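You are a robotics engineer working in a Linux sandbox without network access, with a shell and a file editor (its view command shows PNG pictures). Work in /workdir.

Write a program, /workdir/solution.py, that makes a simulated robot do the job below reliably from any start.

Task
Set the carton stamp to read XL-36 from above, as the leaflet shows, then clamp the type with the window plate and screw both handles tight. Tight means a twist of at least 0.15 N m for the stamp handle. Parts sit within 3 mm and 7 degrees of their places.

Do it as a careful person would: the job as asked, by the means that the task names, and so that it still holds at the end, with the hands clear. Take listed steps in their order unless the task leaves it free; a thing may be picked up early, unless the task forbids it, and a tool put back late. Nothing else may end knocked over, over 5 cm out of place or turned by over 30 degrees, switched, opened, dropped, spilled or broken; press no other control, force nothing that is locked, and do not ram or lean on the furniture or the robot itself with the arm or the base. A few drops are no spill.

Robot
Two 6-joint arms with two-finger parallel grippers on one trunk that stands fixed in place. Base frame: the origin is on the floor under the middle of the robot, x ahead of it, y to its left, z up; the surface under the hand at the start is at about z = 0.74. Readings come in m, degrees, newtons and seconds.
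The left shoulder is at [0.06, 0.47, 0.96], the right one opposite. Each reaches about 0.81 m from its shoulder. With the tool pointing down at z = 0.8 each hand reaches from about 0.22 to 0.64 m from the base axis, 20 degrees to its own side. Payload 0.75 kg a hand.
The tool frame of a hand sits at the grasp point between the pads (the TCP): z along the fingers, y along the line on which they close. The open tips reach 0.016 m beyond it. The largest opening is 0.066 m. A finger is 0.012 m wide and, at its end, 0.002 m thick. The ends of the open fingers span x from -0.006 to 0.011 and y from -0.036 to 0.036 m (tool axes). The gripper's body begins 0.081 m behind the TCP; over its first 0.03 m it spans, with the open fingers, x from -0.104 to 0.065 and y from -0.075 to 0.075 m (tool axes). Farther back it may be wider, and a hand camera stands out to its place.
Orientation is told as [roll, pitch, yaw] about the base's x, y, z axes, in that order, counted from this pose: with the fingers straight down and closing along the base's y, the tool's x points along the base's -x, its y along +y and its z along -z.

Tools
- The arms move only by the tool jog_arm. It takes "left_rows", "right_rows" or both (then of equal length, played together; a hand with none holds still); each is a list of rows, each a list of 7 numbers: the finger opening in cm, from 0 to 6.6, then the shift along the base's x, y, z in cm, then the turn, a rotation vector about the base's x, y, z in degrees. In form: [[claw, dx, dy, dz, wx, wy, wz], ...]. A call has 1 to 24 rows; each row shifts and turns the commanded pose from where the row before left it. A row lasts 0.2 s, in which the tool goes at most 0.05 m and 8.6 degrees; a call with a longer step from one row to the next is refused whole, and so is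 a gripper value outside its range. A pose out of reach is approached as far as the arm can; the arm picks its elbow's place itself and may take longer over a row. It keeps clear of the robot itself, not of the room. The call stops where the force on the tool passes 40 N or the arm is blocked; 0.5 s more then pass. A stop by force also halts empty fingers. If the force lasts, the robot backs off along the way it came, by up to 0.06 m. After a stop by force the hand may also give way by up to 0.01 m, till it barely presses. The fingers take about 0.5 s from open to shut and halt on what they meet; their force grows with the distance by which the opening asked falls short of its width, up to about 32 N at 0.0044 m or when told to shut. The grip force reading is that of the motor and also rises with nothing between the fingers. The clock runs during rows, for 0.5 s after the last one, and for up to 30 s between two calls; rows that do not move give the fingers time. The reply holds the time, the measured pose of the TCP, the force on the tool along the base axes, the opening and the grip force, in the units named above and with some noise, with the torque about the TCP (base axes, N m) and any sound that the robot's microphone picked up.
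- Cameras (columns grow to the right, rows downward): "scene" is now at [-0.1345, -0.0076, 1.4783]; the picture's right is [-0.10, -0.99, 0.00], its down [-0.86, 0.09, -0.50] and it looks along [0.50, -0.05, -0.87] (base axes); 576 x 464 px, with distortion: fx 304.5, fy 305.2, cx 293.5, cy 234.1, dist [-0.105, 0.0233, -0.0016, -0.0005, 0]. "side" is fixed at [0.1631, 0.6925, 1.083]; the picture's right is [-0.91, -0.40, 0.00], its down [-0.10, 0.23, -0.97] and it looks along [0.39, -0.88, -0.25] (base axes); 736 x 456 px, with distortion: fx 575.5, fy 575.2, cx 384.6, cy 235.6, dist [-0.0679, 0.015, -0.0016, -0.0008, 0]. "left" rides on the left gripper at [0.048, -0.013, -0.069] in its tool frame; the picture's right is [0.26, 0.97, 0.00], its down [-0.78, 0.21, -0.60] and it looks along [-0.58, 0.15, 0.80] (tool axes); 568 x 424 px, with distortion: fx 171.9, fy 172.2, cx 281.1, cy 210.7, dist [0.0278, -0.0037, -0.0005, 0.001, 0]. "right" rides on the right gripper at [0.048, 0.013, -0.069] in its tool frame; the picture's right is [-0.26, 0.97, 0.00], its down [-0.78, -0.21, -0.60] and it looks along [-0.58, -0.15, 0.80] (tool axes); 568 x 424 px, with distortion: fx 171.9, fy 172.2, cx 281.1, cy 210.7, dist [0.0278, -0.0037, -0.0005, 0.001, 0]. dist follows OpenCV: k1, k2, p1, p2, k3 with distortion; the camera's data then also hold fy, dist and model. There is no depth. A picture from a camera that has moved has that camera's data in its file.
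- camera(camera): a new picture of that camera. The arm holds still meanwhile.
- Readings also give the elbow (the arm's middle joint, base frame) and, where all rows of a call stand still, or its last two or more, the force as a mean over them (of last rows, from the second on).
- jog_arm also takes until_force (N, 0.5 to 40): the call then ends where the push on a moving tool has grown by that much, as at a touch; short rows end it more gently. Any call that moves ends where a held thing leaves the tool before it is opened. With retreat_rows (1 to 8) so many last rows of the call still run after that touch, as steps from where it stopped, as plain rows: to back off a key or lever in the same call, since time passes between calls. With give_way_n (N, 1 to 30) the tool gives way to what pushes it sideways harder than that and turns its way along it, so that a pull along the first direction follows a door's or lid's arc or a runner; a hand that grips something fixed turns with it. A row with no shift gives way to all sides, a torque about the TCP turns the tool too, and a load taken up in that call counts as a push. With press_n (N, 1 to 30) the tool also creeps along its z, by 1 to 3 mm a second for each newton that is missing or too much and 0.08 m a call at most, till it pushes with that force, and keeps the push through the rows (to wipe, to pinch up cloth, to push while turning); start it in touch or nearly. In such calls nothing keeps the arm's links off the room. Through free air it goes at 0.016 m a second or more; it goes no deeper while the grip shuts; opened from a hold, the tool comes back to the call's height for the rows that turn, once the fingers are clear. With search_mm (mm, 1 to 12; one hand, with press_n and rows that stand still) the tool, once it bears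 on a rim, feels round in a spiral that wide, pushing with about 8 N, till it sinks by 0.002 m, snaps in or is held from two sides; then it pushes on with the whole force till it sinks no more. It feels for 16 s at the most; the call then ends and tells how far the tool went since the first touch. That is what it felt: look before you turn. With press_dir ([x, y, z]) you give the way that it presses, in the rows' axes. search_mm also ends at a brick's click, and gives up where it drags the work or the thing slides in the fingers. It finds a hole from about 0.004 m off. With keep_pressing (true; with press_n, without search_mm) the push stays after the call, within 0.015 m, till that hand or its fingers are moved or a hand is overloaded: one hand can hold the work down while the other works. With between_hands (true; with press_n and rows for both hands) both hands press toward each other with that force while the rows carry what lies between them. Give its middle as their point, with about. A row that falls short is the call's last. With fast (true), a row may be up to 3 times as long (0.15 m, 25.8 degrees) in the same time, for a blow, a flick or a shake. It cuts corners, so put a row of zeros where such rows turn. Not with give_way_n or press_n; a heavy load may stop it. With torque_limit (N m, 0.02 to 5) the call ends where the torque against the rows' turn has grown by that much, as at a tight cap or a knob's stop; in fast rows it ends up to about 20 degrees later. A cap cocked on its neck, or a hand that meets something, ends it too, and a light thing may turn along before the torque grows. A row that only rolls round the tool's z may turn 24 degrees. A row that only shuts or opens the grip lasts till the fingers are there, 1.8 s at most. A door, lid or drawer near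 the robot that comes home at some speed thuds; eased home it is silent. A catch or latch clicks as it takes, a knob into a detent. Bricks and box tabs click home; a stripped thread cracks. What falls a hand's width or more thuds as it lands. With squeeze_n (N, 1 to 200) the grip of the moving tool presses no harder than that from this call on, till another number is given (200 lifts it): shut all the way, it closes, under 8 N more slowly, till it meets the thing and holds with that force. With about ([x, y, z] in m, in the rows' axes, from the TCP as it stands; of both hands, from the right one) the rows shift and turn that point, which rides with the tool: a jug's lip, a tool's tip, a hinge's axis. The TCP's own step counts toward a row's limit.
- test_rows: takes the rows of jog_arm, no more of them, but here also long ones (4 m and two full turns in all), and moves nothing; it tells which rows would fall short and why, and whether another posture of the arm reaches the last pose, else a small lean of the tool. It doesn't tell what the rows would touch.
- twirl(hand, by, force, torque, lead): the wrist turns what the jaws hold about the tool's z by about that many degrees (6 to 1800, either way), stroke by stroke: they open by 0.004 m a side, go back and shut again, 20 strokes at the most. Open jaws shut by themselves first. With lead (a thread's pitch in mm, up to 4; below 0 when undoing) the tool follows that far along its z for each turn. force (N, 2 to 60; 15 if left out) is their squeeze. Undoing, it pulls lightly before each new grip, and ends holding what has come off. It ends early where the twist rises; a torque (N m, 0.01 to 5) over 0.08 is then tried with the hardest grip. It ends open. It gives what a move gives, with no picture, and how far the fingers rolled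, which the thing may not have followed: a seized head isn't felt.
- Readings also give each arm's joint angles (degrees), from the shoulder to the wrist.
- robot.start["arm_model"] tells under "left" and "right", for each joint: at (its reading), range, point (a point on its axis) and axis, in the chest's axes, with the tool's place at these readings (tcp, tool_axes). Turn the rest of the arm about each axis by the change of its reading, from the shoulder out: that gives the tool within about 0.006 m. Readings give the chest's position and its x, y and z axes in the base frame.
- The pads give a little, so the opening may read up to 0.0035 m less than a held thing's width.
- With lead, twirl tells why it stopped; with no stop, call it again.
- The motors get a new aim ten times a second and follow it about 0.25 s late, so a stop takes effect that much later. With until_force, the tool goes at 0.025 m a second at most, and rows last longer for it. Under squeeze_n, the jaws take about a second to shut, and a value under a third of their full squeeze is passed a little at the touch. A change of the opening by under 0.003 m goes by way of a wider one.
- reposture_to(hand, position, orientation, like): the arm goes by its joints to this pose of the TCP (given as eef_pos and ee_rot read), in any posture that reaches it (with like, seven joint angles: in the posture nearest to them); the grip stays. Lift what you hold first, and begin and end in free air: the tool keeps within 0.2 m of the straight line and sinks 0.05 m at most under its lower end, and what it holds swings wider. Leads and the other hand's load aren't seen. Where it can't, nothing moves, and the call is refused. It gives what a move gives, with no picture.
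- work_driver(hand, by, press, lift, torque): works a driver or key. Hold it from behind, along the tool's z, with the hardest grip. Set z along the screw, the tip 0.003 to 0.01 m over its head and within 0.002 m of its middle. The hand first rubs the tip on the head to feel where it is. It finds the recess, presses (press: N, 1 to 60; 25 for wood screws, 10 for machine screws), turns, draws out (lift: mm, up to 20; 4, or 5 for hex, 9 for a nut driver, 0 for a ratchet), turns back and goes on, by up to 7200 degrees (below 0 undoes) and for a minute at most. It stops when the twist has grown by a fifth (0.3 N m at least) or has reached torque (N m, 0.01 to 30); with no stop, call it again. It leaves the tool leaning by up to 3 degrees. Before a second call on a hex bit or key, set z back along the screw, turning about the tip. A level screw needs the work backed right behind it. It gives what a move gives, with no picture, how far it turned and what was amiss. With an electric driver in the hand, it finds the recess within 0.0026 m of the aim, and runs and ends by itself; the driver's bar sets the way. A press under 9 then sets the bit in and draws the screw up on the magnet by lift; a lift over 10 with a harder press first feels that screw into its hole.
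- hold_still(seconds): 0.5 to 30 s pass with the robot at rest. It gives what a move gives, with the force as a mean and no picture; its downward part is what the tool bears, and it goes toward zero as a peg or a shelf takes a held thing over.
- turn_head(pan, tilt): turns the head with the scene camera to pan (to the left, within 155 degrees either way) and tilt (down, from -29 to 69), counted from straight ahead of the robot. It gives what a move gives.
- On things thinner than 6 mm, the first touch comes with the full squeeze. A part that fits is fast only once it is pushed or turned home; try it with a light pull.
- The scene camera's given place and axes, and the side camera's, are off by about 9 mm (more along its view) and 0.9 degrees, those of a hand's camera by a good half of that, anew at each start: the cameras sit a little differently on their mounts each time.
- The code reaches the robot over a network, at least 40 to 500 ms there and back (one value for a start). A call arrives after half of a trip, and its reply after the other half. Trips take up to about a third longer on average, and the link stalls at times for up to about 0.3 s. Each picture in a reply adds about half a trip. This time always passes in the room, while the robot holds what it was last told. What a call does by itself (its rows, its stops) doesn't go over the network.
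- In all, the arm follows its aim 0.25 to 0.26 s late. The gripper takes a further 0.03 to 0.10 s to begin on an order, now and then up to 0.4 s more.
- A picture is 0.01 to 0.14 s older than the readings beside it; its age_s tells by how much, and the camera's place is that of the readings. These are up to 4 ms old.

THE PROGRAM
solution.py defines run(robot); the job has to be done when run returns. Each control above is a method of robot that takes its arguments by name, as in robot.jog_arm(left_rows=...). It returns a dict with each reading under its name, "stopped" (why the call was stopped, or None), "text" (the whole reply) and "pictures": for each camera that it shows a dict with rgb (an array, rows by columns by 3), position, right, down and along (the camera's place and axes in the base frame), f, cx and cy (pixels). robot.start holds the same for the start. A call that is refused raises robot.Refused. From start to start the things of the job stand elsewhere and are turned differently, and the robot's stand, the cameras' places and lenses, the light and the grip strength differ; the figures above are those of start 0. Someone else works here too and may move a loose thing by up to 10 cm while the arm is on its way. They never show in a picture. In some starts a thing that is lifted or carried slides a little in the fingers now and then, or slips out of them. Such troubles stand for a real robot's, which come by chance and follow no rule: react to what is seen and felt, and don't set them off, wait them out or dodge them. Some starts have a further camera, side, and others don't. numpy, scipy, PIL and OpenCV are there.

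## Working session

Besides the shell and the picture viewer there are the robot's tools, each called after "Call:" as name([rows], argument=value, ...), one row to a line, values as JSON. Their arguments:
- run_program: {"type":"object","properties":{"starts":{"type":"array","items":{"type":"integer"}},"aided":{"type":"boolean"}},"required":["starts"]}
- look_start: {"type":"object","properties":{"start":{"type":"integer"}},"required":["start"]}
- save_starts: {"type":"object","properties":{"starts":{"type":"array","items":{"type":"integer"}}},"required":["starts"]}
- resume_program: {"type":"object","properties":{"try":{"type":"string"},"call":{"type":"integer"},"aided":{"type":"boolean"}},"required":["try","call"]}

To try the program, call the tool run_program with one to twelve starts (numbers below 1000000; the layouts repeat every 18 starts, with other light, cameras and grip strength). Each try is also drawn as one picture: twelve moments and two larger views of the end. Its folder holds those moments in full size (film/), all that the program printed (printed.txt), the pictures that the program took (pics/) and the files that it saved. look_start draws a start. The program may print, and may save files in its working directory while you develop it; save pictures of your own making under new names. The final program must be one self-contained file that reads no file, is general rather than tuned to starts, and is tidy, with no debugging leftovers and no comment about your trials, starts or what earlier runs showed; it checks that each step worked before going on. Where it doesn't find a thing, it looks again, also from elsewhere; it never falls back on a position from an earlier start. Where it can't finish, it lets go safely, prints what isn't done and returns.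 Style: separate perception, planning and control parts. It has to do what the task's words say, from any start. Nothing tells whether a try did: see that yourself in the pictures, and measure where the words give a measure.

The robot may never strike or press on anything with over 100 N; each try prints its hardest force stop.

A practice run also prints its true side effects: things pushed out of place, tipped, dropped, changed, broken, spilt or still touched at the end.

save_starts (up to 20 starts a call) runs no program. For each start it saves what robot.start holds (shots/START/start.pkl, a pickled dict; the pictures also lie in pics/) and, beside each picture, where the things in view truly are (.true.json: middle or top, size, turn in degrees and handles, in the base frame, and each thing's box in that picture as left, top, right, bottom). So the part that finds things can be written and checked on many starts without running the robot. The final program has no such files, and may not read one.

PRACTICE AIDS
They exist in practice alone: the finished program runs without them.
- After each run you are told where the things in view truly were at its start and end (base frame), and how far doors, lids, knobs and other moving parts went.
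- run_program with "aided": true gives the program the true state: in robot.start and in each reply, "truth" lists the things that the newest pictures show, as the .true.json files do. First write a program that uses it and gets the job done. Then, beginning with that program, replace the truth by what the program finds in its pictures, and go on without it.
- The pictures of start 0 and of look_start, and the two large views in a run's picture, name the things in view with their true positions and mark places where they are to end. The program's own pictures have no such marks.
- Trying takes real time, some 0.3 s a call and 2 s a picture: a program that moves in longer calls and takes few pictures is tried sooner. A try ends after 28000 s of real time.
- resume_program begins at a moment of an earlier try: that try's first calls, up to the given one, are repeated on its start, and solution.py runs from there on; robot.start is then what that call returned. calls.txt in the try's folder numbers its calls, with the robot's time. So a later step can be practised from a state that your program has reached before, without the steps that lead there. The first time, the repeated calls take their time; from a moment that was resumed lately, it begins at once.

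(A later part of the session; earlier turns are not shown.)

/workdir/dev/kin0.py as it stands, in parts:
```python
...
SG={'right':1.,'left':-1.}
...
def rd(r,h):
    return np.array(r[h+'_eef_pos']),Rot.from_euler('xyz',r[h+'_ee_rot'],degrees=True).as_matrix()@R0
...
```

Call:
run_program(starts=[0], aided=true)

```text
start 0: the program ran to its end; ended at 121 s after 131 calls; force stops 0; side effects: none; picture: runs/006_start0/film.png
truly, at the start (base frame, m): letter x type middle [0.446, 0.059, 0.767], turned 155.0 degrees; letter l type middle [0.637, 0.067, 0.767], turned -38.0 degrees; dash type middle [0.459, -0.103, 0.767], turned 97.0 degrees; figure three type middle [0.389, 0.217, 0.767], turned 41.0 degrees; figure six type middle [0.519, 0.259, 0.756], turned 48.0 degrees; window plate middle [0.64, -0.09, 0.763], turned -90.0 degrees; stamp handle middle [0.525, -0.284, 0.764], turned -86.0 degrees; stamp handle middle [0.493, -0.22, 0.775], turned 104.0 degrees; figure two type middle [0.455, 0.12, 0.767], turned -90.0 degrees; figure four type middle [0.535, 0.12, 0.767], turned -90.0 degrees; stamp frame middle [0.52, -0.02, 0.775], turned -90.0 degrees; letter m type middle [0.615, 0.12, 0.767], turned -90.0 degrees; stamp board middle [0.54, -0.02, 0.75], turned -90.0 degrees
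truly, at the end (base frame, m): letter x type middle [0.446, 0.059, 0.767], turned 155.0 degrees; letter l type middle [0.637, 0.067, 0.767], turned -38.0 degrees; dash type middle [0.459, -0.103, 0.767], turned 97.0 degrees; figure three type middle [0.389, 0.217, 0.767], turned 41.0 degrees; figure six type middle [0.519, 0.259, 0.756], turned 48.0 degrees; window plate middle [0.64, -0.09, 0.763], turned -90.0 degrees; stamp handle middle [0.525, -0.284, 0.764], turned -86.0 degrees; stamp handle middle [0.493, -0.22, 0.775], turned 104.0 degrees; stamp frame middle [0.52, -0.02, 0.775], turned -90.0 degrees; stamp board middle [0.54, -0.02, 0.75], turned -90.0 degrees; figure two type middle [0.455, 0.12, 0.767], turned -90.0 degrees; figure four type middle [0.535, 0.12, 0.767], turned -90.0 degrees; letter m type middle [0.615, 0.12, 0.767], turned -90.0 degrees
1.5 -0.   0.1] [1.8, 1.8, -2.2]
j4 -0.4 t=108.9 dq [ 0.64  0.14  0.03 -1.46  1.16  1.42] q [ 43.6   22.37 108.45  -1.46  52.91 134.37] [-3.5 -2.9 -0.8] [-1.8  0.1  0.2] [4.4, 4.0, -1.7]
j4 -0.4 t=109.7 dq [ 0.68  0.09  0.1  -1.62  1.23  1.55] q [ 43.64  22.32 108.52  -1.62  52.18 134.5 ] [-3.8 -3.4 -0.8] [-1.9  0.1  0.2] [2.3, 2.4, -1.4]
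j4 -0.4 t=110.5 dq [ 0.62  0.08  0.07 -1.63  1.64  1.38] q [ 43.58  22.31 108.49  -1.63  51.79 134.34] [-4.5 -4.5 -0.6] [-2.2  0.4  0.3] [0.1, 0.7, -2.2]
j4 -0.4 t=111.3 dq [ 0.63  0.13  0.02 -1.62  1.6   1.38] q [ 43.59  22.36 108.44  -1.62  50.95 134.33] [-4.3 -4.1 -0.8] [-2.1  0.4  0.3] [-0.2, 0.9, -2.3]
j4 -0.4 t=112.1 dq [ 0.63  0.06  0.04 -1.6   1.59  1.26] q [ 43.58  22.29 108.46  -1.6   50.14 134.22] [-4.3 -4.  -0.5] [-2.   0.4  0.4] [0.1, 0.1, -1.4]
j4 +0.4 t=112.9 dq [ 0.53  0.08  0.01 -1.41  0.81  1.34] q [ 43.48  22.31 108.43  -1.41  50.16 134.29] [-2.1 -2.2 -0.5] [-1.4 -0.1  0.1] [2.6, 2.9, -2.2]
j5 +0.4 t=113.7 dq [ 0.46  0.08  0.03 -1.31  1.29  1.01] q [ 43.42  22.31 108.45  -1.31  50.64 134.77] [-3.3 -3.6 -0.6] [-1.7  0.3  0.3] [-0.7, -0.7, -1.6]
j5 +0.4 t=114.4 dq [ 0.48  0.08  0.04 -1.37  1.24  1.37] q [ 43.44  22.31 108.46  -1.37  50.59 135.93] [-3.2 -3.5 -0.6] [-1.7  0.2 -0. ] [1.5, 2.3, 0.1]
j5 +0.4 t=115.2 dq [ 0.49  0.08  0.01 -1.35  1.27  1.16] q [ 43.44  22.31 108.43  -1.35  50.62 136.52] [-3.2 -3.4 -0.5] [-1.7  0.3  0.2] [2.5, 2.3, -0.9]
j5 +0.4 t=116.0 dq [ 0.5   0.06  0.04 -1.42  1.21  1.42] q [ 43.46  22.29 108.46  -1.42  50.56 137.57] [-3.1 -3.4 -0.5] [-1.7  0.2 -0. ] [-3.2, -2.1, -1.0]
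j5 -0.4 t=116.8 dq [ 0.51  0.07  0.   -1.43  1.23  1.83] q [ 43.46  22.3  108.42  -1.43  50.58 137.18] [-3.  -3.3 -0.4] [-1.7  0.2 -0.4] [0.1, 1.2, -0.9]
j5 -0.4 t=117.6 dq [ 0.51  0.07 -0.   -1.45  1.22  1.94] q [ 43.46  22.3  108.42  -1.45  50.57 136.49] [-2.9 -3.3 -0.4] [-1.7  0.2 -0.5] [2.5, 2.7, -1.4]
j5 -0.4 t=118.3 dq [ 0.47  0.03  0.05 -1.38  1.13  1.86] q [ 43.42  22.26 108.47  -1.38  50.48 135.62] [-2.8 -3.3 -0.3] [-1.6  0.1 -0.5] [2.5, 2.5, -0.8]
j5 -0.4 t=119.1 dq [ 0.51  0.    0.09 -1.5   1.02  1.88] q [ 43.47  22.23 108.51  -1.5   50.37 134.84] [-2.7 -3.2 -0.3] [-1.6  0.  -0.4] [3.0, 1.9, -0.3]
j5 -0.4 t=119.9 dq [ 0.52  0.02  0.07 -1.51  1.02  2.  ] q [ 43.48  22.25 108.49  -1.51  50.37 134.15] [-2.6 -3.1 -0.3] [-1.6 -0.  -0.5] [2.0, 1.7, -1.6]
j5 +0.4 t=120.7 dq [ 0.52  0.02  0.07 -1.51  1.02  1.2 ] q [ 43.48  22.25 108.49  -1.51  50.37 134.15] [-2.6 -3.1 -0.3] [-1.6 -0.   0.3] [1.7, 2.5, -2.1]
```

```bash
cd /workdir; head -66 runs/006_start0/printed.txt | sed 's/ q \[[^]]*\]//; s/  */ /g'
```

```text
above t=5.7 dq [ 0.46 0.29 -0.34 -1.82 0.96 1.41] [-2.7 -1.8 -4.1] [-1.9 0.3 -0.2] [-13.7, -10.7, -0.1]
at t=6.5 dq [ 0.43 -0.31 -0.21 -2.03 0.66 1.58] [-1.1 -1.6 1.6] [-1.6 -0.4 -0.3] [0.8, 2.3, 3.8]
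zero t=7.6 dq [ 0.45 -0.34 0.01 -2.03 0.44 1.62] [-1.3 -1.6 0.8] [-1.6 -0.4 -0.4] [1.9, -0.6, 3.3]
zero t=8.8 dq [ 0.45 -0.23 -0.16 -2.08 0.63 1.67] [-1.4 -1.7 0.4] [-1.7 -0.3 -0.3] [2.1, 0.1, 3.2]
hold t=14.4 dq [ 0.43 -0.16 0.09 -1.74 0.39 1.29] [-1.9 -1.4 -1.2] [-1.5 -0.2 -0.2] [1.2, 1.7, 1.5]
j0 +0.4 t=15.2 dq [ 0.25 -0.13 0.34 -1.83 0.09 1.43] [-0.4 -3.3 -3. ] [-1.6 -0.2 -0.6] [1.6, 0.7, 2.5]
j0 +0.4 t=16.0 dq [ 0.24 -0.21 0.53 -1.71 -0.06 1.32] [-0.6 -3.3 -3. ] [-1.5 -0.2 -0.6] [4.0, 3.0, 1.8]
j0 +0.4 t=16.8 dq [ 0.15 -0.15 0.54 -1.49 -0. 1.2 ] [-0.5 -3.6 -3.5] [-1.4 -0. -0.6] [1.2, 1.2, 0.6]
j0 +0.4 t=17.5 dq [ 0.26 -0.07 0.45 -1.56 0.1 1.34] [-1.3 -3. -4. ] [-1.5 0.1 -0.6] [-4.0, -3.0, 1.5]
j0 -0.4 t=18.3 dq [ 0.49 -0.07 0.41 -1.51 0.24 1.09] [-3.5 -1.1 -3.8] [-1.5 0.1 -0.1] [-5.7, -3.6, 0.5]
j0 -0.4 t=19.1 dq [ 0.45 -0.2 0.85 -1.39 -0.16 0.89] [-3.5 -1.5 -4.6] [-1.4 -0. -0.1] [4.5, 2.8, 1.7]
j0 -0.4 t=20.0 dq [ 0.36 -0.16 0.76 -1.45 0.02 0.94] [-3. -2.4 -4.7] [-1.5 0.1 -0.2] [2.3, 1.9, 1.4]
j0 -0.4 t=20.8 dq [ 0.46 -0.17 0.83 -1.39 -0.18 0.9 ] [-3.5 -1.3 -4.8] [-1.4 0. -0.1] [-6.5, -3.9, 1.0]
j0 -0.4 t=21.5 dq [ 0.51 -0.17 0.94 -1.38 -0.3 0.89] [-3.9 -1. -5.4] [-1.4 0. -0.1] [5.8, 4.9, 0.9]
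j0 +0.4 t=22.3 dq [ 0.16 -0.1 1. -1.46 -0.38 0.93] [-1.2 -4.1 -6.5] [-1.5 0. -0.5] [4.2, 1.3, 0.7]
j1 +0.4 t=23.1 dq [ 0.23 -0.46 0.82 -1.54 0.08 1.26] [-1.9 -3.5 -1.9] [-1.5 0. -0.5] [-4.7, -4.5, 2.0]
j1 +0.4 t=23.9 dq [ 0.32 -0.73 0.95 -1.65 -0.01 1.3 ] [-2.1 -3. 0.1] [-1.4 -0.2 -0.5] [-7.5, -6.1, 1.6]
j1 +0.4 t=24.7 dq [ 0.32 -0.8 1.05 -1.59 -0.25 1.3 ] [-1.6 -2.7 0.6] [-1.3 -0.3 -0.6] [-2.0, -2.3, 3.2]
j1 +0.4 t=25.4 dq [ 0.34 -0.58 0.86 -1.67 -0.11 1.39] [-1.8 -2.7 -0.9] [-1.5 -0.2 -0.5] [-10.4, -6.7, 1.4]
j1 -0.4 t=26.2 dq [ 0.34 -0.15 0.88 -1.67 -0.14 1.37] [-2.5 -3.3 -5.5] [-1.7 0.1 -0.5] [-0.4, 0.0, 1.4]
j1 -0.4 t=27.1 dq [ 0.33 0.22 0.87 -1.68 0.08 1.47] [-3.7 -4.2 -9.7] [-2. 0.6 -0.6] [1.3, -0.4, -0.7]
j1 -0.4 t=27.9 dq [ 0.32 0.69 0.29 -1.72 0.45 1.57] [ -3.5 -3.9 -11.7] [-2.2 0.9 -0.5] [-7.9, -5.3, -1.9]
j1 -0.4 t=28.6 dq [ 0.33 1.02 0.65 -1.74 -0.13 1.31] [ -3.5 -4.3 -17. ] [-2.3 0.8 -0.5] [15.7, 12.3, -3.3]
j1 -0.4 t=29.4 dq [ 0.36 1.47 0.39 -1.79 0.45 1.52] [ -5.2 -4.9 -20.9] [-2.7 1.5 -0.4] [0.5, 0.2, -4.6]
j1 +0.4 t=30.2 dq [ 0.32 1. 0.54 -1.78 -0.06 1.45] [ -3.2 -4.3 -16.3] [-2.3 0.8 -0.6] [16.2, 12.3, -2.5]
j2 +0.4 t=31.0 dq [ 0.34 0.88 0.53 -1.62 -0.14 1.3 ] [ -3.1 -3.5 -14.7] [-2.1 0.7 -0.5] [11.3, 8.7, -2.4]
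j2 +0.4 t=31.8 dq [ 0.36 0.92 0.59 -1.77 0.23 1.58] [ -4.6 -4.5 -15.9] [-2.4 1.1 -0.5] [1.3, 1.2, -3.6]
j2 +0.4 t=32.6 dq [ 0.36 0.9 0.32 -1.77 0.1 1.64] [ -3.2 -3.6 -13.9] [-2.2 0.8 -0.6] [14.4, 9.5, -2.6]
j2 +0.4 t=33.4 dq [ 0.35 0.82 0.46 -1.58 -0.18 1.46] [ -2.9 -3.2 -13.4] [-1.9 0.6 -0.6] [10.2, 8.1, -2.7]
j2 -0.4 t=34.1 dq [ 0.35 0.83 0.73 -1.53 0.26 1.22] [ -5.3 -4.4 -15.4] [-2.3 1.1 -0.3] [-4.4, -3.6, -2.9]
j2 -0.4 t=34.9 dq [ 0.37 0.83 0.8 -1.59 0.37 1.29] [ -5.9 -4.7 -16. ] [-2.4 1.3 -0.3] [2.3, 1.1, -3.8]
j2 -0.4 t=35.7 dq [ 0.37 0.86 0.67 -1.62 0.55 1.3 ] [ -5.9 -4.6 -15.7] [-2.5 1.3 -0.2] [-2.9, -3.6, -3.2]
j2 -0.4 t=36.5 dq [ 0.34 0.97 0.39 -1.61 0.66 1.27] [ -5.2 -4.4 -15.4] [-2.4 1.3 -0.2] [5.5, 4.3, -3.4]
j2 -0.4 t=37.2 dq [ 0.36 0.88 0.62 -1.57 0.44 1.27] [ -5.3 -4.2 -15.6] [-2.3 1.2 -0.3] [-2.8, -1.3, -3.4]
j2 +0.4 t=38.0 dq [ 0.38 0.86 0.25 -1.62 0.34 1.31] [ -3.8 -3.1 -13.1] [-2.1 0.8 -0.3] [12.6, 10.7, -1.2]
j3 +0.4 t=38.8 dq [ 0.35 0.77 0.41 -1.89 0.28 1.19] [ -3.5 -4.1 -13.4] [-2.3 0.6 -0.2] [-2.8, -1.9, -2.1]
j3 +0.4 t=39.6 dq [ 0.39 0.83 0.21 -2.04 0.43 1.51] [ -3.4 -4. -13.3] [-2.4 0.7 -0.3] [3.7, 3.3, -1.6]
j3 +0.4 t=40.4 dq [ 0.37 0.88 0.15 -2.22 0.39 1.55] [ -2.8 -4.4 -13.7] [-2.6 0.6 -0.3] [13.0, 9.8, -0.9]
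j3 +0.4 t=41.2 dq [ 0.38 0.78 0.31 -1.9 0.25 1.16] [ -3.4 -3.6 -13.2] [-2.3 0.5 -0.1] [-0.5, 0.7, -2.5]
j3 -0.4 t=41.9 dq [ 0.4 0.77 0.07 -1.53 0.71 1.41] [ -4.5 -2.6 -11.3] [-2. 1. -0.2] [-6.6, -5.5, -2.0]
j3 -0.4 t=42.7 dq [ 0.39 0.8 -0.04 -1.36 0.84 1.37] [ -4.7 -2.3 -10.9] [-1.9 1.1 -0.2] [-4.1, -3.7, -1.8]
j3 -0.4 t=43.5 dq [ 0.38 0.66 0.16 -1.54 0.66 1.27] [ -4.4 -2.8 -10.6] [-2. 0.9 -0.1] [-0.2, 0.7, -1.2]
j3 -0.4 t=44.3 dq [ 0.38 0.71 0.22 -1.46 0.4 1.3 ] [ -3.9 -2.5 -11.2] [-1.9 0.8 -0.3] [12.9, 8.7, -1.7]
j3 -0.4 t=45.2 dq [ 0.39 0.7 0.44 -1.35 0.07 1.19] [ -3.8 -2.3 -12. ] [-1.8 0.7 -0.3] [2.6, 1.9, -1.9]
j3 +0.4 t=46.0 dq [ 0.38 0.7 0.4 -1.79 0.3 1.22] [ -3.7 -3.6 -12.4] [-2.2 0.6 -0.2] [-3.3, -2.2, -2.5]
j4 +0.4 t=47.0 dq [ 0.37 0.71 0.34 -1.79 0.17 1.31] [ -3. -3.5 -12.1] [-2.1 0.5 -0.3] [0.1, 0.8, -3.2]
j4 +0.4 t=47.7 dq [ 0.36 0.69 0.37 -1.7 -0.09 1.45] [ -2.3 -3. -11.8] [-2. 0.4 -0.6] [2.3, 1.6, -3.2]
j4 +0.4 t=48.6 dq [ 0.38 0.73 0.53 -1.64 -0.22 1.48] [ -2.8 -3. -12.9] [-2. 0.5 -0.7] [14.5, 10.4, -2.0]
j4 +0.4 t=49.5 dq [ 0.38 0.63 0.89 -1.58 -0.38 1.2 ] [ -3.5 -3.4 -13.8] [-2. 0.5 -0.5] [5.4, 4.4, -2.6]
j4 -0.4 t=50.3 dq [ 0.39 0.59 0.96 -1.61 -0.06 1.02] [ -4.7 -4. -13.9] [-2.2 0.7 -0.2] [6.5, 4.3, -1.6]
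j4 -0.4 t=51.1 dq [ 0.39 0.61 0.64 -1.63 0.42 1.12] [ -5. -4. -12.8] [-2.3 0.9 -0.1] [2.3, 1.8, -1.1]
j4 -0.4 t=51.8 dq [ 0.39 0.58 0.64 -1.69 0.54 1.24] [ -5.3 -4.2 -12.6] [-2.3 1. -0.1] [-5.6, -4.0, -1.3]
j4 -0.4 t=52.6 dq [ 0.37 0.67 0.43 -1.64 0.75 1.23] [ -5.3 -4. -12.4] [-2.3 1.1 -0.1] [0.6, 0.8, -1.6]
j4 -0.4 t=53.4 dq [ 0.39 0.64 0.36 -1.64 0.83 1.28] [ -5.4 -3.7 -11.8] [-2.3 1.1 -0. ] [-5.5, -4.7, -1.5]
j4 +0.4 t=54.2 dq [ 0.4 0.58 0.44 -1.61 0.05 1.36] [ -3.3 -2.6 -11. ] [-1.9 0.5 -0.4] [-1.2, -0.3, -2.6]
j5 +0.4 t=55.0 dq [ 0.4 0.64 0.01 -1.9 0.66 1.36] [-3.3 -3.2 -9.8] [-2.2 0.6 -0.1] [-7.0, -5.7, -1.8]
j5 +0.4 t=55.8 dq [ 0.39 0.6 0.07 -1.86 0.45 1.24] [-2.8 -3. -9.6] [-2.1 0.4 -0.1] [8.6, 6.0, -0.1]
j5 +0.4 t=56.6 dq [ 0.36 0.65 -0.04 -1.65 0.41 1.15] [-2.5 -2.4 -9.2] [-1.9 0.4 -0.1] [3.6, 1.8, -0.7]
j5 +0.4 t=57.4 dq [ 0.38 0.58 0.11 -1.66 0.61 1.51] [-3.6 -2.9 -9.5] [-2. 0.8 -0.4] [-4.0, -3.2, -0.9]
j5 -0.4 t=58.1 dq [ 0.39 0.58 0.01 -1.64 0.62 1.63] [-3.4 -2.5 -8.9] [-1.9 0.8 -0.5] [-0.6, -0.6, -0.9]
j5 -0.4 t=58.9 dq [ 0.39 0.59 -0.04 -1.66 0.66 1.83] [-3.4 -2.5 -8.8] [-2. 0.8 -0.6] [-1.0, -0.6, -1.1]
j5 -0.4 t=59.7 dq [ 0.4 0.57 0.02 -1.67 0.47 1.27] [-3. -2.3 -8.8] [-1.9 0.5 -0.2] [6.9, 5.4, -0.5]
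j5 -0.4 t=60.5 dq [ 0.42 0.56 0.05 -1.71 0.41 1.38] [-3. -2.2 -8.8] [-1.9 0.5 -0.3] [7.8, 5.7, -0.6]
j5 -0.4 t=61.3 dq [ 0.38 0.56 0.08 -1.57 0.4 1.36] [-3. -2.2 -8.8] [-1.8 0.5 -0.3] [8.2, 5.6, -0.5]
j5 +0.4 t=62.1 dq [ 0.39 0.55 0.08 -1.73 0.57 1.09] [-3.3 -2.8 -9. ] [-2. 0.4 0. ] [-1.9, -1.1, -0.8]
above t=64.2 dq [ 0.5 1.15 -0.64 -1.17 1.09 1.09] [-1.4 -1.2 -5.2] [-1.8 0.5 0.1] [7.7, 7.3, -3.2]
```

```bash
cd /workdir; sed -n 66,112p runs/006_start0/printed.txt | sed 's/ q \[[^]]*\]//; s/  */ /g'; cat runs/006_start0/calls.txt | head -8
```

```text
above t=64.2 dq [ 0.5 1.15 -0.64 -1.17 1.09 1.09] [-1.4 -1.2 -5.2] [-1.8 0.5 0.1] [7.7, 7.3, -3.2]
at t=65.0 dq [ 0.54 -0.54 -0.3 -1.48 1.24 1.18] [-0.5 -0.8 5. ] [-1.1 -0.5 0.3] [1.2, 1.6, 3.8]
zero t=66.2 dq [ 0.56 -0.45 -0.18 -1.49 1.03 1.21] [-0.8 -0.9 3.9] [-1.1 -0.5 0.3] [1.1, 0.2, 4.5]
zero t=67.4 dq [ 0.56 -0.45 -0.14 -1.49 0.99 1.21] [-0.9 -1. 3.7] [-1.1 -0.5 0.3] [1.0, 0.1, 3.7]
hold t=73.0 dq [ 0.52 -0.37 -0.05 -1.49 0.96 1.17] [-1.2 -1.7 2.8] [-1.2 -0.4 0.3] [-1.1, 0.2, 2.8]
j0 +0.4 t=73.9 dq [ 0.41 -0.35 -0.03 -1.49 0.93 1.46] [-0.7 -2.3 2.6] [-1.2 -0.4 -0.1] [-0.4, -0.3, 2.1]
j0 +0.4 t=74.6 dq [ 0.46 -0.37 -0.02 -1.49 0.94 1.51] [-1. -2.1 2.7] [-1.2 -0.4 -0.1] [0.2, -0.7, 1.6]
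j0 +0.4 t=75.4 dq [ 0.32 -0.35 -0.02 -1.49 0.91 1.47] [-0.3 -2.8 2.5] [-1.2 -0.4 -0.2] [-0.1, -0.3, 2.6]
j0 +0.4 t=76.2 dq [ 0.32 -0.39 0.04 -1.49 0.9 1.47] [-0.4 -3. 2.6] [-1.2 -0.4 -0.2] [-0.5, -1.3, 1.6]
j0 -0.4 t=77.0 dq [ 0.86 -0.35 0.02 -1.49 0.88 1.52] [-3. -0.2 2.4] [-1.2 -0.4 0.3] [-2.0, -1.0, -0.2]
j0 -0.4 t=77.8 dq [ 0.83 -0.36 0.04 -1.49 0.87 1.58] [-2.9 -0.4 2.4] [-1.2 -0.4 0.2] [-1.9, -0.9, 2.0]
j0 -0.4 t=78.5 dq [ 0.81 -0.29 -0.08 -1.49 1.06 1.56] [-2.8 -0.5 2.4] [-1.3 -0.3 0.2] [-1.5, -0.7, 0.4]
j0 -0.4 t=79.3 dq [ 0.83 -0.29 -0.12 -1.49 1.09 1.58] [-2.8 -0.3 2.5] [-1.3 -0.3 0.2] [-1.5, -0.5, 0.8]
j0 -0.4 t=80.1 dq [ 0.85 -0.27 -0.12 -1.49 1.08 1.5 ] [-2.9 -0.2 2.4] [-1.3 -0.3 0.3] [-2.2, -1.0, 0.5]
j0 +0.4 t=81.0 dq [ 0.5 -0.28 -0.1 -1.49 1.07 1.75] [-1.3 -2. 2.4] [-1.3 -0.3 -0.3] [0.6, -0.8, 0.3]
j1 +0.4 t=82.0 dq [ 0.49 -0.62 0.03 -1.49 0.89 1.55] [-0.8 -1.6 4.3] [-1. -0.6 -0.1] [-1.6, -1.0, 1.2]
j1 +0.4 t=82.8 dq [ 0.52 -0.86 0.04 -1.5 0.85 1.58] [-0.4 -1. 5.8] [-0.9 -0.8 -0.1] [1.2, 1.2, 4.2]
j1 +0.4 t=83.5 dq [ 0.52 -0.8 0.11 -1.52 0.75 1.6 ] [-0.6 -1.2 5.2] [-0.9 -0.8 -0.1] [0.1, -0.7, 2.9]
j1 +0.4 t=84.3 dq [ 0.53 -0.87 0.13 -1.53 0.83 1.63] [-0.7 -1.3 5.6] [-0.9 -0.8 -0.1] [-1.7, -1.6, 2.9]
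j1 -0.4 t=85.1 dq [ 0.53 -0.44 0.08 -1.53 1.26 1.64] [-2.4 -2.9 2.9] [-1.5 -0.2 -0.1] [-3.0, -3.5, 0.5]
j1 -0.4 t=85.9 dq [ 0.52 -0.07 0.13 -1.53 1.24 1.63] [-3.2 -3.8 0.1] [-1.8 0.1 -0.1] [2.1, 0.8, -1.3]
j1 -0.4 t=86.7 dq [ 0.52 0.34 0.12 -1.44 1.18 1.57] [-4. -4.1 -2.6] [-1.9 0.4 -0.1] [2.4, 1.8, -2.3]
j1 -0.4 t=87.5 dq [ 0.51 0.74 0.08 -1.44 1.21 1.46] [-4.5 -4.8 -5.3] [-2.2 0.7 -0. ] [3.5, 2.6, -5.5]
j1 -0.4 t=88.3 dq [ 0.54 0.73 0.11 -1.43 1.17 1.57] [-4.7 -4.6 -5.4] [-2.2 0.7 -0.1] [3.6, 3.4, -5.1]
j1 +0.4 t=89.0 dq [ 0.53 0.32 0.1 -1.42 0.77 1.56] [-2.9 -2.9 -2.5] [-1.6 0.1 -0.1] [3.1, 2.8, -3.8]
j2 +0.4 t=89.8 dq [ 0.51 0.35 -0.25 -1.43 0.97 1.54] [-1.6 -1.9 -1.3] [-1.5 0. -0.1] [6.3, 5.0, -1.9]
j2 +0.4 t=90.6 dq [ 0.51 0.29 -0.44 -1.43 1.24 1.55] [-1.1 -1.6 -0.2] [-1.6 0. -0.1] [3.3, 3.0, -2.4]
j2 +0.4 t=91.4 dq [ 0.49 0.29 -0.45 -1.45 1.13 1.55] [-0.7 -1.4 -0.1] [-1.5 -0.1 -0.1] [2.1, 2.1, -1.3]
j2 +0.4 t=92.2 dq [ 0.51 0.26 -0.49 -1.45 1.09 1.58] [-0.4 -1. 0.3] [-1.4 -0.2 -0.1] [3.5, 2.8, -2.1]
j2 -0.4 t=93.0 dq [ 0.52 0.3 -0.16 -1.45 1.26 1.69] [-2.6 -3. -1.2] [-1.8 0.2 -0.2] [3.4, 2.1, -2.3]
j2 -0.4 t=93.7 dq [ 0.56 0.31 0.07 -1.47 1.42 1.34] [-4.3 -4.3 -2.2] [-2.1 0.5 0.2] [-1.3, -1.1, -2.9]
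j2 -0.4 t=94.5 dq [ 0.57 0.23 0.22 -1.45 1.17 1.33] [-4.5 -4.2 -2.3] [-1.9 0.4 0.2] [-1.4, -1.7, -3.0]
j2 -0.4 t=95.3 dq [ 0.56 0.26 0.37 -1.53 1.19 1.46] [-5.1 -5.2 -3.1] [-2.1 0.5 0.1] [-1.4, -2.0, -3.0]
j2 -0.4 t=96.1 dq [ 0.59 0.32 0.07 -1.6 1.33 1.62] [-4.1 -4.2 -2.4] [-2.1 0.4 -0. ] [-2.1, -2.7, -2.3]
j2 +0.4 t=96.8 dq [ 0.69 0.31 -0.33 -1.59 1.06 1.72] [-1.9 -1.1 -0.8] [-1.6 -0.1 0. ] [5.3, 4.5, -1.4]
j3 +0.4 t=97.7 dq [ 0.68 0.22 0.05 -1.84 0.78 1.75] [-2.5 -2.7 -1.7] [-1.7 -0.2 0.1] [2.5, 3.3, -3.3]
j3 +0.4 t=98.5 dq [ 0.68 0.21 0.02 -1.98 1.04 1.73] [-2.7 -3.4 -1.5] [-2. -0.1 0.2] [4.0, 4.4, -2.8]
j3 +0.4 t=99.3 dq [ 0.66 0.22 -0.03 -2.04 1.07 1.73] [-2.5 -3.5 -1.5] [-2. -0.1 0.3] [2.6, 1.8, -1.5]
j3 +0.4 t=100.1 dq [ 0.67 0.18 0.03 -1.9 1.06 1.73] [-3. -3.4 -1.5] [-1.9 -0. 0.2] [0.9, 0.8, -1.9]
j3 -0.4 t=100.9 dq [ 0.64 0.22 0. -1.38 0.84 1.68] [-3.1 -1.9 -1.6] [-1.5 0.1 -0.1] [4.8, 4.6, -2.1]
j3 -0.4 t=101.6 dq [ 0.58 0.22 -0.03 -1.06 0.94 1.44] [-3.5 -1.6 -1.4] [-1.4 0.3 -0.2] [0.7, 0.5, -2.3]
j3 -0.4 t=102.4 dq [ 0.62 0.15 0.02 -1.19 0.95 1.57] [-3.6 -1.9 -1.1] [-1.4 0.2 -0.2] [3.3, 2.8, -0.1]
j3 -0.4 t=103.2 dq [ 0.63 0.17 0.07 -1.32 0.88 1.69] [-3.4 -2.1 -1.4] [-1.5 0.1 -0.2] [3.7, 3.8, -1.7]
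j3 -0.4 t=104.0 dq [ 0.66 0.2 0.02 -1.54 0.96 1.87] [-3. -2.4 -1.3] [-1.7 -0. -0.2] [2.5, 1.7, -1.7]
j3 +0.4 t=105.0 dq [ 0.64 0.18 0.01 -1.69 0.92 1.83] [-2.6 -2.6 -1.2] [-1.7 -0.1 -0.1] [1.8, 0.9, -3.3]
j4 +0.4 t=105.7 dq [ 0.6 0.2 -0.01 -1.6 0.9 1.73] [-2.4 -2.6 -1.2] [-1.7 -0.1 -0.1] [2.3, 2.1, -3.0]
j4 +0.4 t=106.6 dq [ 0.62 0.17 0.05 -1.61 0.65 1.77] [-2. -2.1 -1.2] [-1.5 -0.3 -0.1] [4.4, 3.7, -3.4]
1 2.0 s jog_arm
2 5.7 s jog_arm
3 6.5 s jog_arm
4 7.6 s jog_arm
5 8.8 s jog_arm
6 14.4 s hold_still
7 15.2 s jog_arm
8 16.0 s jog_arm
```

```bash
cd /workdir; cat > tmp/an1.py <<'EOF'
import sys; sys.path.insert(0,'/workdir/dev')
from xp import *
st,log=pickle.load(open(sys.argv[1],'rb'))
cmd={h:rd(st,h) for h in SG}; k=0
for name,a,r,_ in log:
    if name!='jog_arm': continue
    h='left' if 'left_rows' in a else 'right'
    p,R=cmd[h]
    for w in a[h+'_rows']: p=p+np.array(w[1:4])/100; R=Rot.from_rotvec(w[4:],degrees=True).as_matrix()@R
    cmd[h]=(p,R); pm,Rm=rd(r,h); k+=1
    if k<40: print(h,len(a[h+'_rows']),np.round((pm-p)*1e3,1),np.round(Rot.from_matrix(Rm@R.T).as_rotvec(degrees=True),1),np.round(Rot.from_matrix(R.T@Rm).as_rotvec(degrees=True),1))
EOF
python3 tmp/an1.py runs/005_start0/log.pkl
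```

```text
left 7 [-1.4 -0.5  3.2] [ 0.2  0.3 -0. ] [-0.2  0.3  0. ]
right 24 [-1.8 -4.5 -2.4] [-1.8  2.2 -0.2] [-2.6 -1.1  0. ]
right 1 [-2.1 -5.4 -1.8] [-1.7  2.2 -0.6] [-2.5 -1.4  0.4]
right 1 [-0.8 -1.9  2.8] [-1.2  1.5  0. ] [-1.6 -1.  -0.1]
right 15 [-1.2 -1.1 -6.3] [-0.3  1.8  0.6] [-1.7  0.9 -0.2]
right 1 [-3.4 -1.1 -1.7] [-0.1  1.5  0.3] [-1.4  0.7  0.1]
right 11 [-2.  -0.8 -5.8] [-0.   0.8  0.8] [-0.3  1.  -0.5]
right 1 [-1.7 -0.9  4.8] [ 0.4 -0.2  0.4] [-0.6 -0.1 -0.2]
right 7 [-4.3 -2.  -0.8] [ 0.3 -0.1  0.3] [-0.3 -0.  -0.2]
right 1 [-3.1 -0.3  4. ] [ 0.2 -0.5  0.3] [-0.3 -0.4 -0.4]
right 12 [ -1.7  -1.5 -10.1] [-0.3  2.4  0.1] [-1.9  1.3  0.7]
right 1 [ -2.6  -3.1 -10.5] [-0.3  2.3  0.4] [-1.9  1.3  0.4]
right 19 [-3.6 -3.9 -3.7] [-2.1  2.  -0. ] [-2.1 -1.9  0.8]
right 2 [-1.3 -1.4  4.2] [-1.6  0.8  0.4] [-1.5 -1.  -0.2]
right 13 [-3.9 -1.9 -1. ] [0.1 2.  0.2] [-2.  -0.6  0.1]
right 1 [-2.5 -1.2  4.5] [-0.1  1.5 -0. ] [-1.5 -0.2  0.2]
right 3 [-3.9 -0.3 -1.2] [0.  2.1 0.1] [-2.  -0.6 -0.1]
right 1 [-2.2  0.1  4.1] [0.1 1.7 0. ] [-1.6 -0.6  0. ]
right 23 [ -4.1   0.2 -10.6] [-1.   1.1  0.1] [ 1.5  0.2 -0.3]
right 1 [-5.  -0.7 -9.8] [-1.1  1.2  0.1] [ 1.5  0.2 -0.4]
right 20 [-1.4 -1.3 -3.7] [-0.1  2.2 -0.3] [-2.1  0.5  0.4]
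right 2 [-0.8 -0.3  6.1] [0.6 1.3 0.3] [-1.4 -0.5 -0. ]
right 9 [-3.8 -2.1 -3. ] [0.1 0.7 0.5] [-0.6  0.6 -0.1]
right 1 [-3.7  0.6  1.4] [0.3 0.4 0.6] [-0.6  0.3 -0.2]
right 20 [ -2.8  -3.2 -15. ] [-1.7  3.1 -0.6] [-3.2 -1.5 -0.1]
right 1 [-2.5 -2.3 -8.6] [-1.3  2.8 -0.2] [-2.6 -1.7 -0.2]
right 15 [-0.5 -0.7 -4.8] [-0.5  1.2  0.6] [-0.9  0.8 -0.7]
right 2 [-0.7 -0.2  6.3] [0.6 0.7 0.5] [-1.1 -0.2  0. ]
right 8 [-2.2 -3.5 -1.5] [-0.4  1.5  0.2] [-1.5  0.6 -0. ]
right 1 [-1.1 -2.4  4.2] [0.1 1.3 0.2] [-1.3  0.1  0.1]
right 17 [ -2.6  -3.3 -13.1] [-2.3  2.2 -0.8] [-2.3 -2.4 -0.2]
right 1 [ -4.2  -3.4 -10.4] [-2.5  2.2 -0.6] [-2.4 -2.4 -0.5]
right 24 [-3.  -3.4 -1. ] [0.2 0.8 0.3] [-0.6  0.6 -0.2]
right 13 [-2.5 -1.8 -1.6] [-0.6 -0.1  0.2] [ 0.4 -0.4 -0.3]
right 2 [-1.4 -3.6 -5.3] [-0.8  0.7 -0.6] [ 1.  -0.4  0.6]
right 16 [-2.2 -0.9 -1.6] [0.2 1.2 0.4] [-1.1  0.5 -0.3]
right 2 [-0.9 -2.9 -2.5] [0.1 1.2 0.4] [-1.1  0.7 -0.3]
right 18 [-1.1 -0.9 -4.4] [-1.4  0.3  0.2] [ 1.  -1.  -0.5]
right 1 [-0.9  0.   7.4] [-0.8 -0.7 -0. ] [-0.3 -1.  -0.3]
```

```bash
cd /workdir; python3 -c "
import cv2,numpy as np,glob
f=sorted(glob.glob('runs/005_start0/pics/*_left.png'))[1:]
ims=[cv2.resize(cv2.imread(x)[:250],None,fx=.75,fy=.75,interpolation=cv2.INTER_AREA) for x in f[:24]]
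for i,m in enumerate(ims): cv2.putText(m,str(i),(3,14),0,.5,(0,0,255),2)
cv2.imwrite('tmp/a.png',np.vstack([np.hstack(ims[i*4:i*4+4]) for i in range(6)]))
f=sorted(glob.glob('runs/005_start0/pics/*_right.png'))[1:]
a=cv2.imread(f[0])[0:180,150:540]; b=cv2.imread(f[10])[0:200,0:390]
cv2.imwrite('tmp/b.png',cv2.resize(np.vstack([a,b]),None,fx=3.5,fy=3.5,interpolation=cv2.INTER_CUBIC))
"
```

```text
(no output)
```

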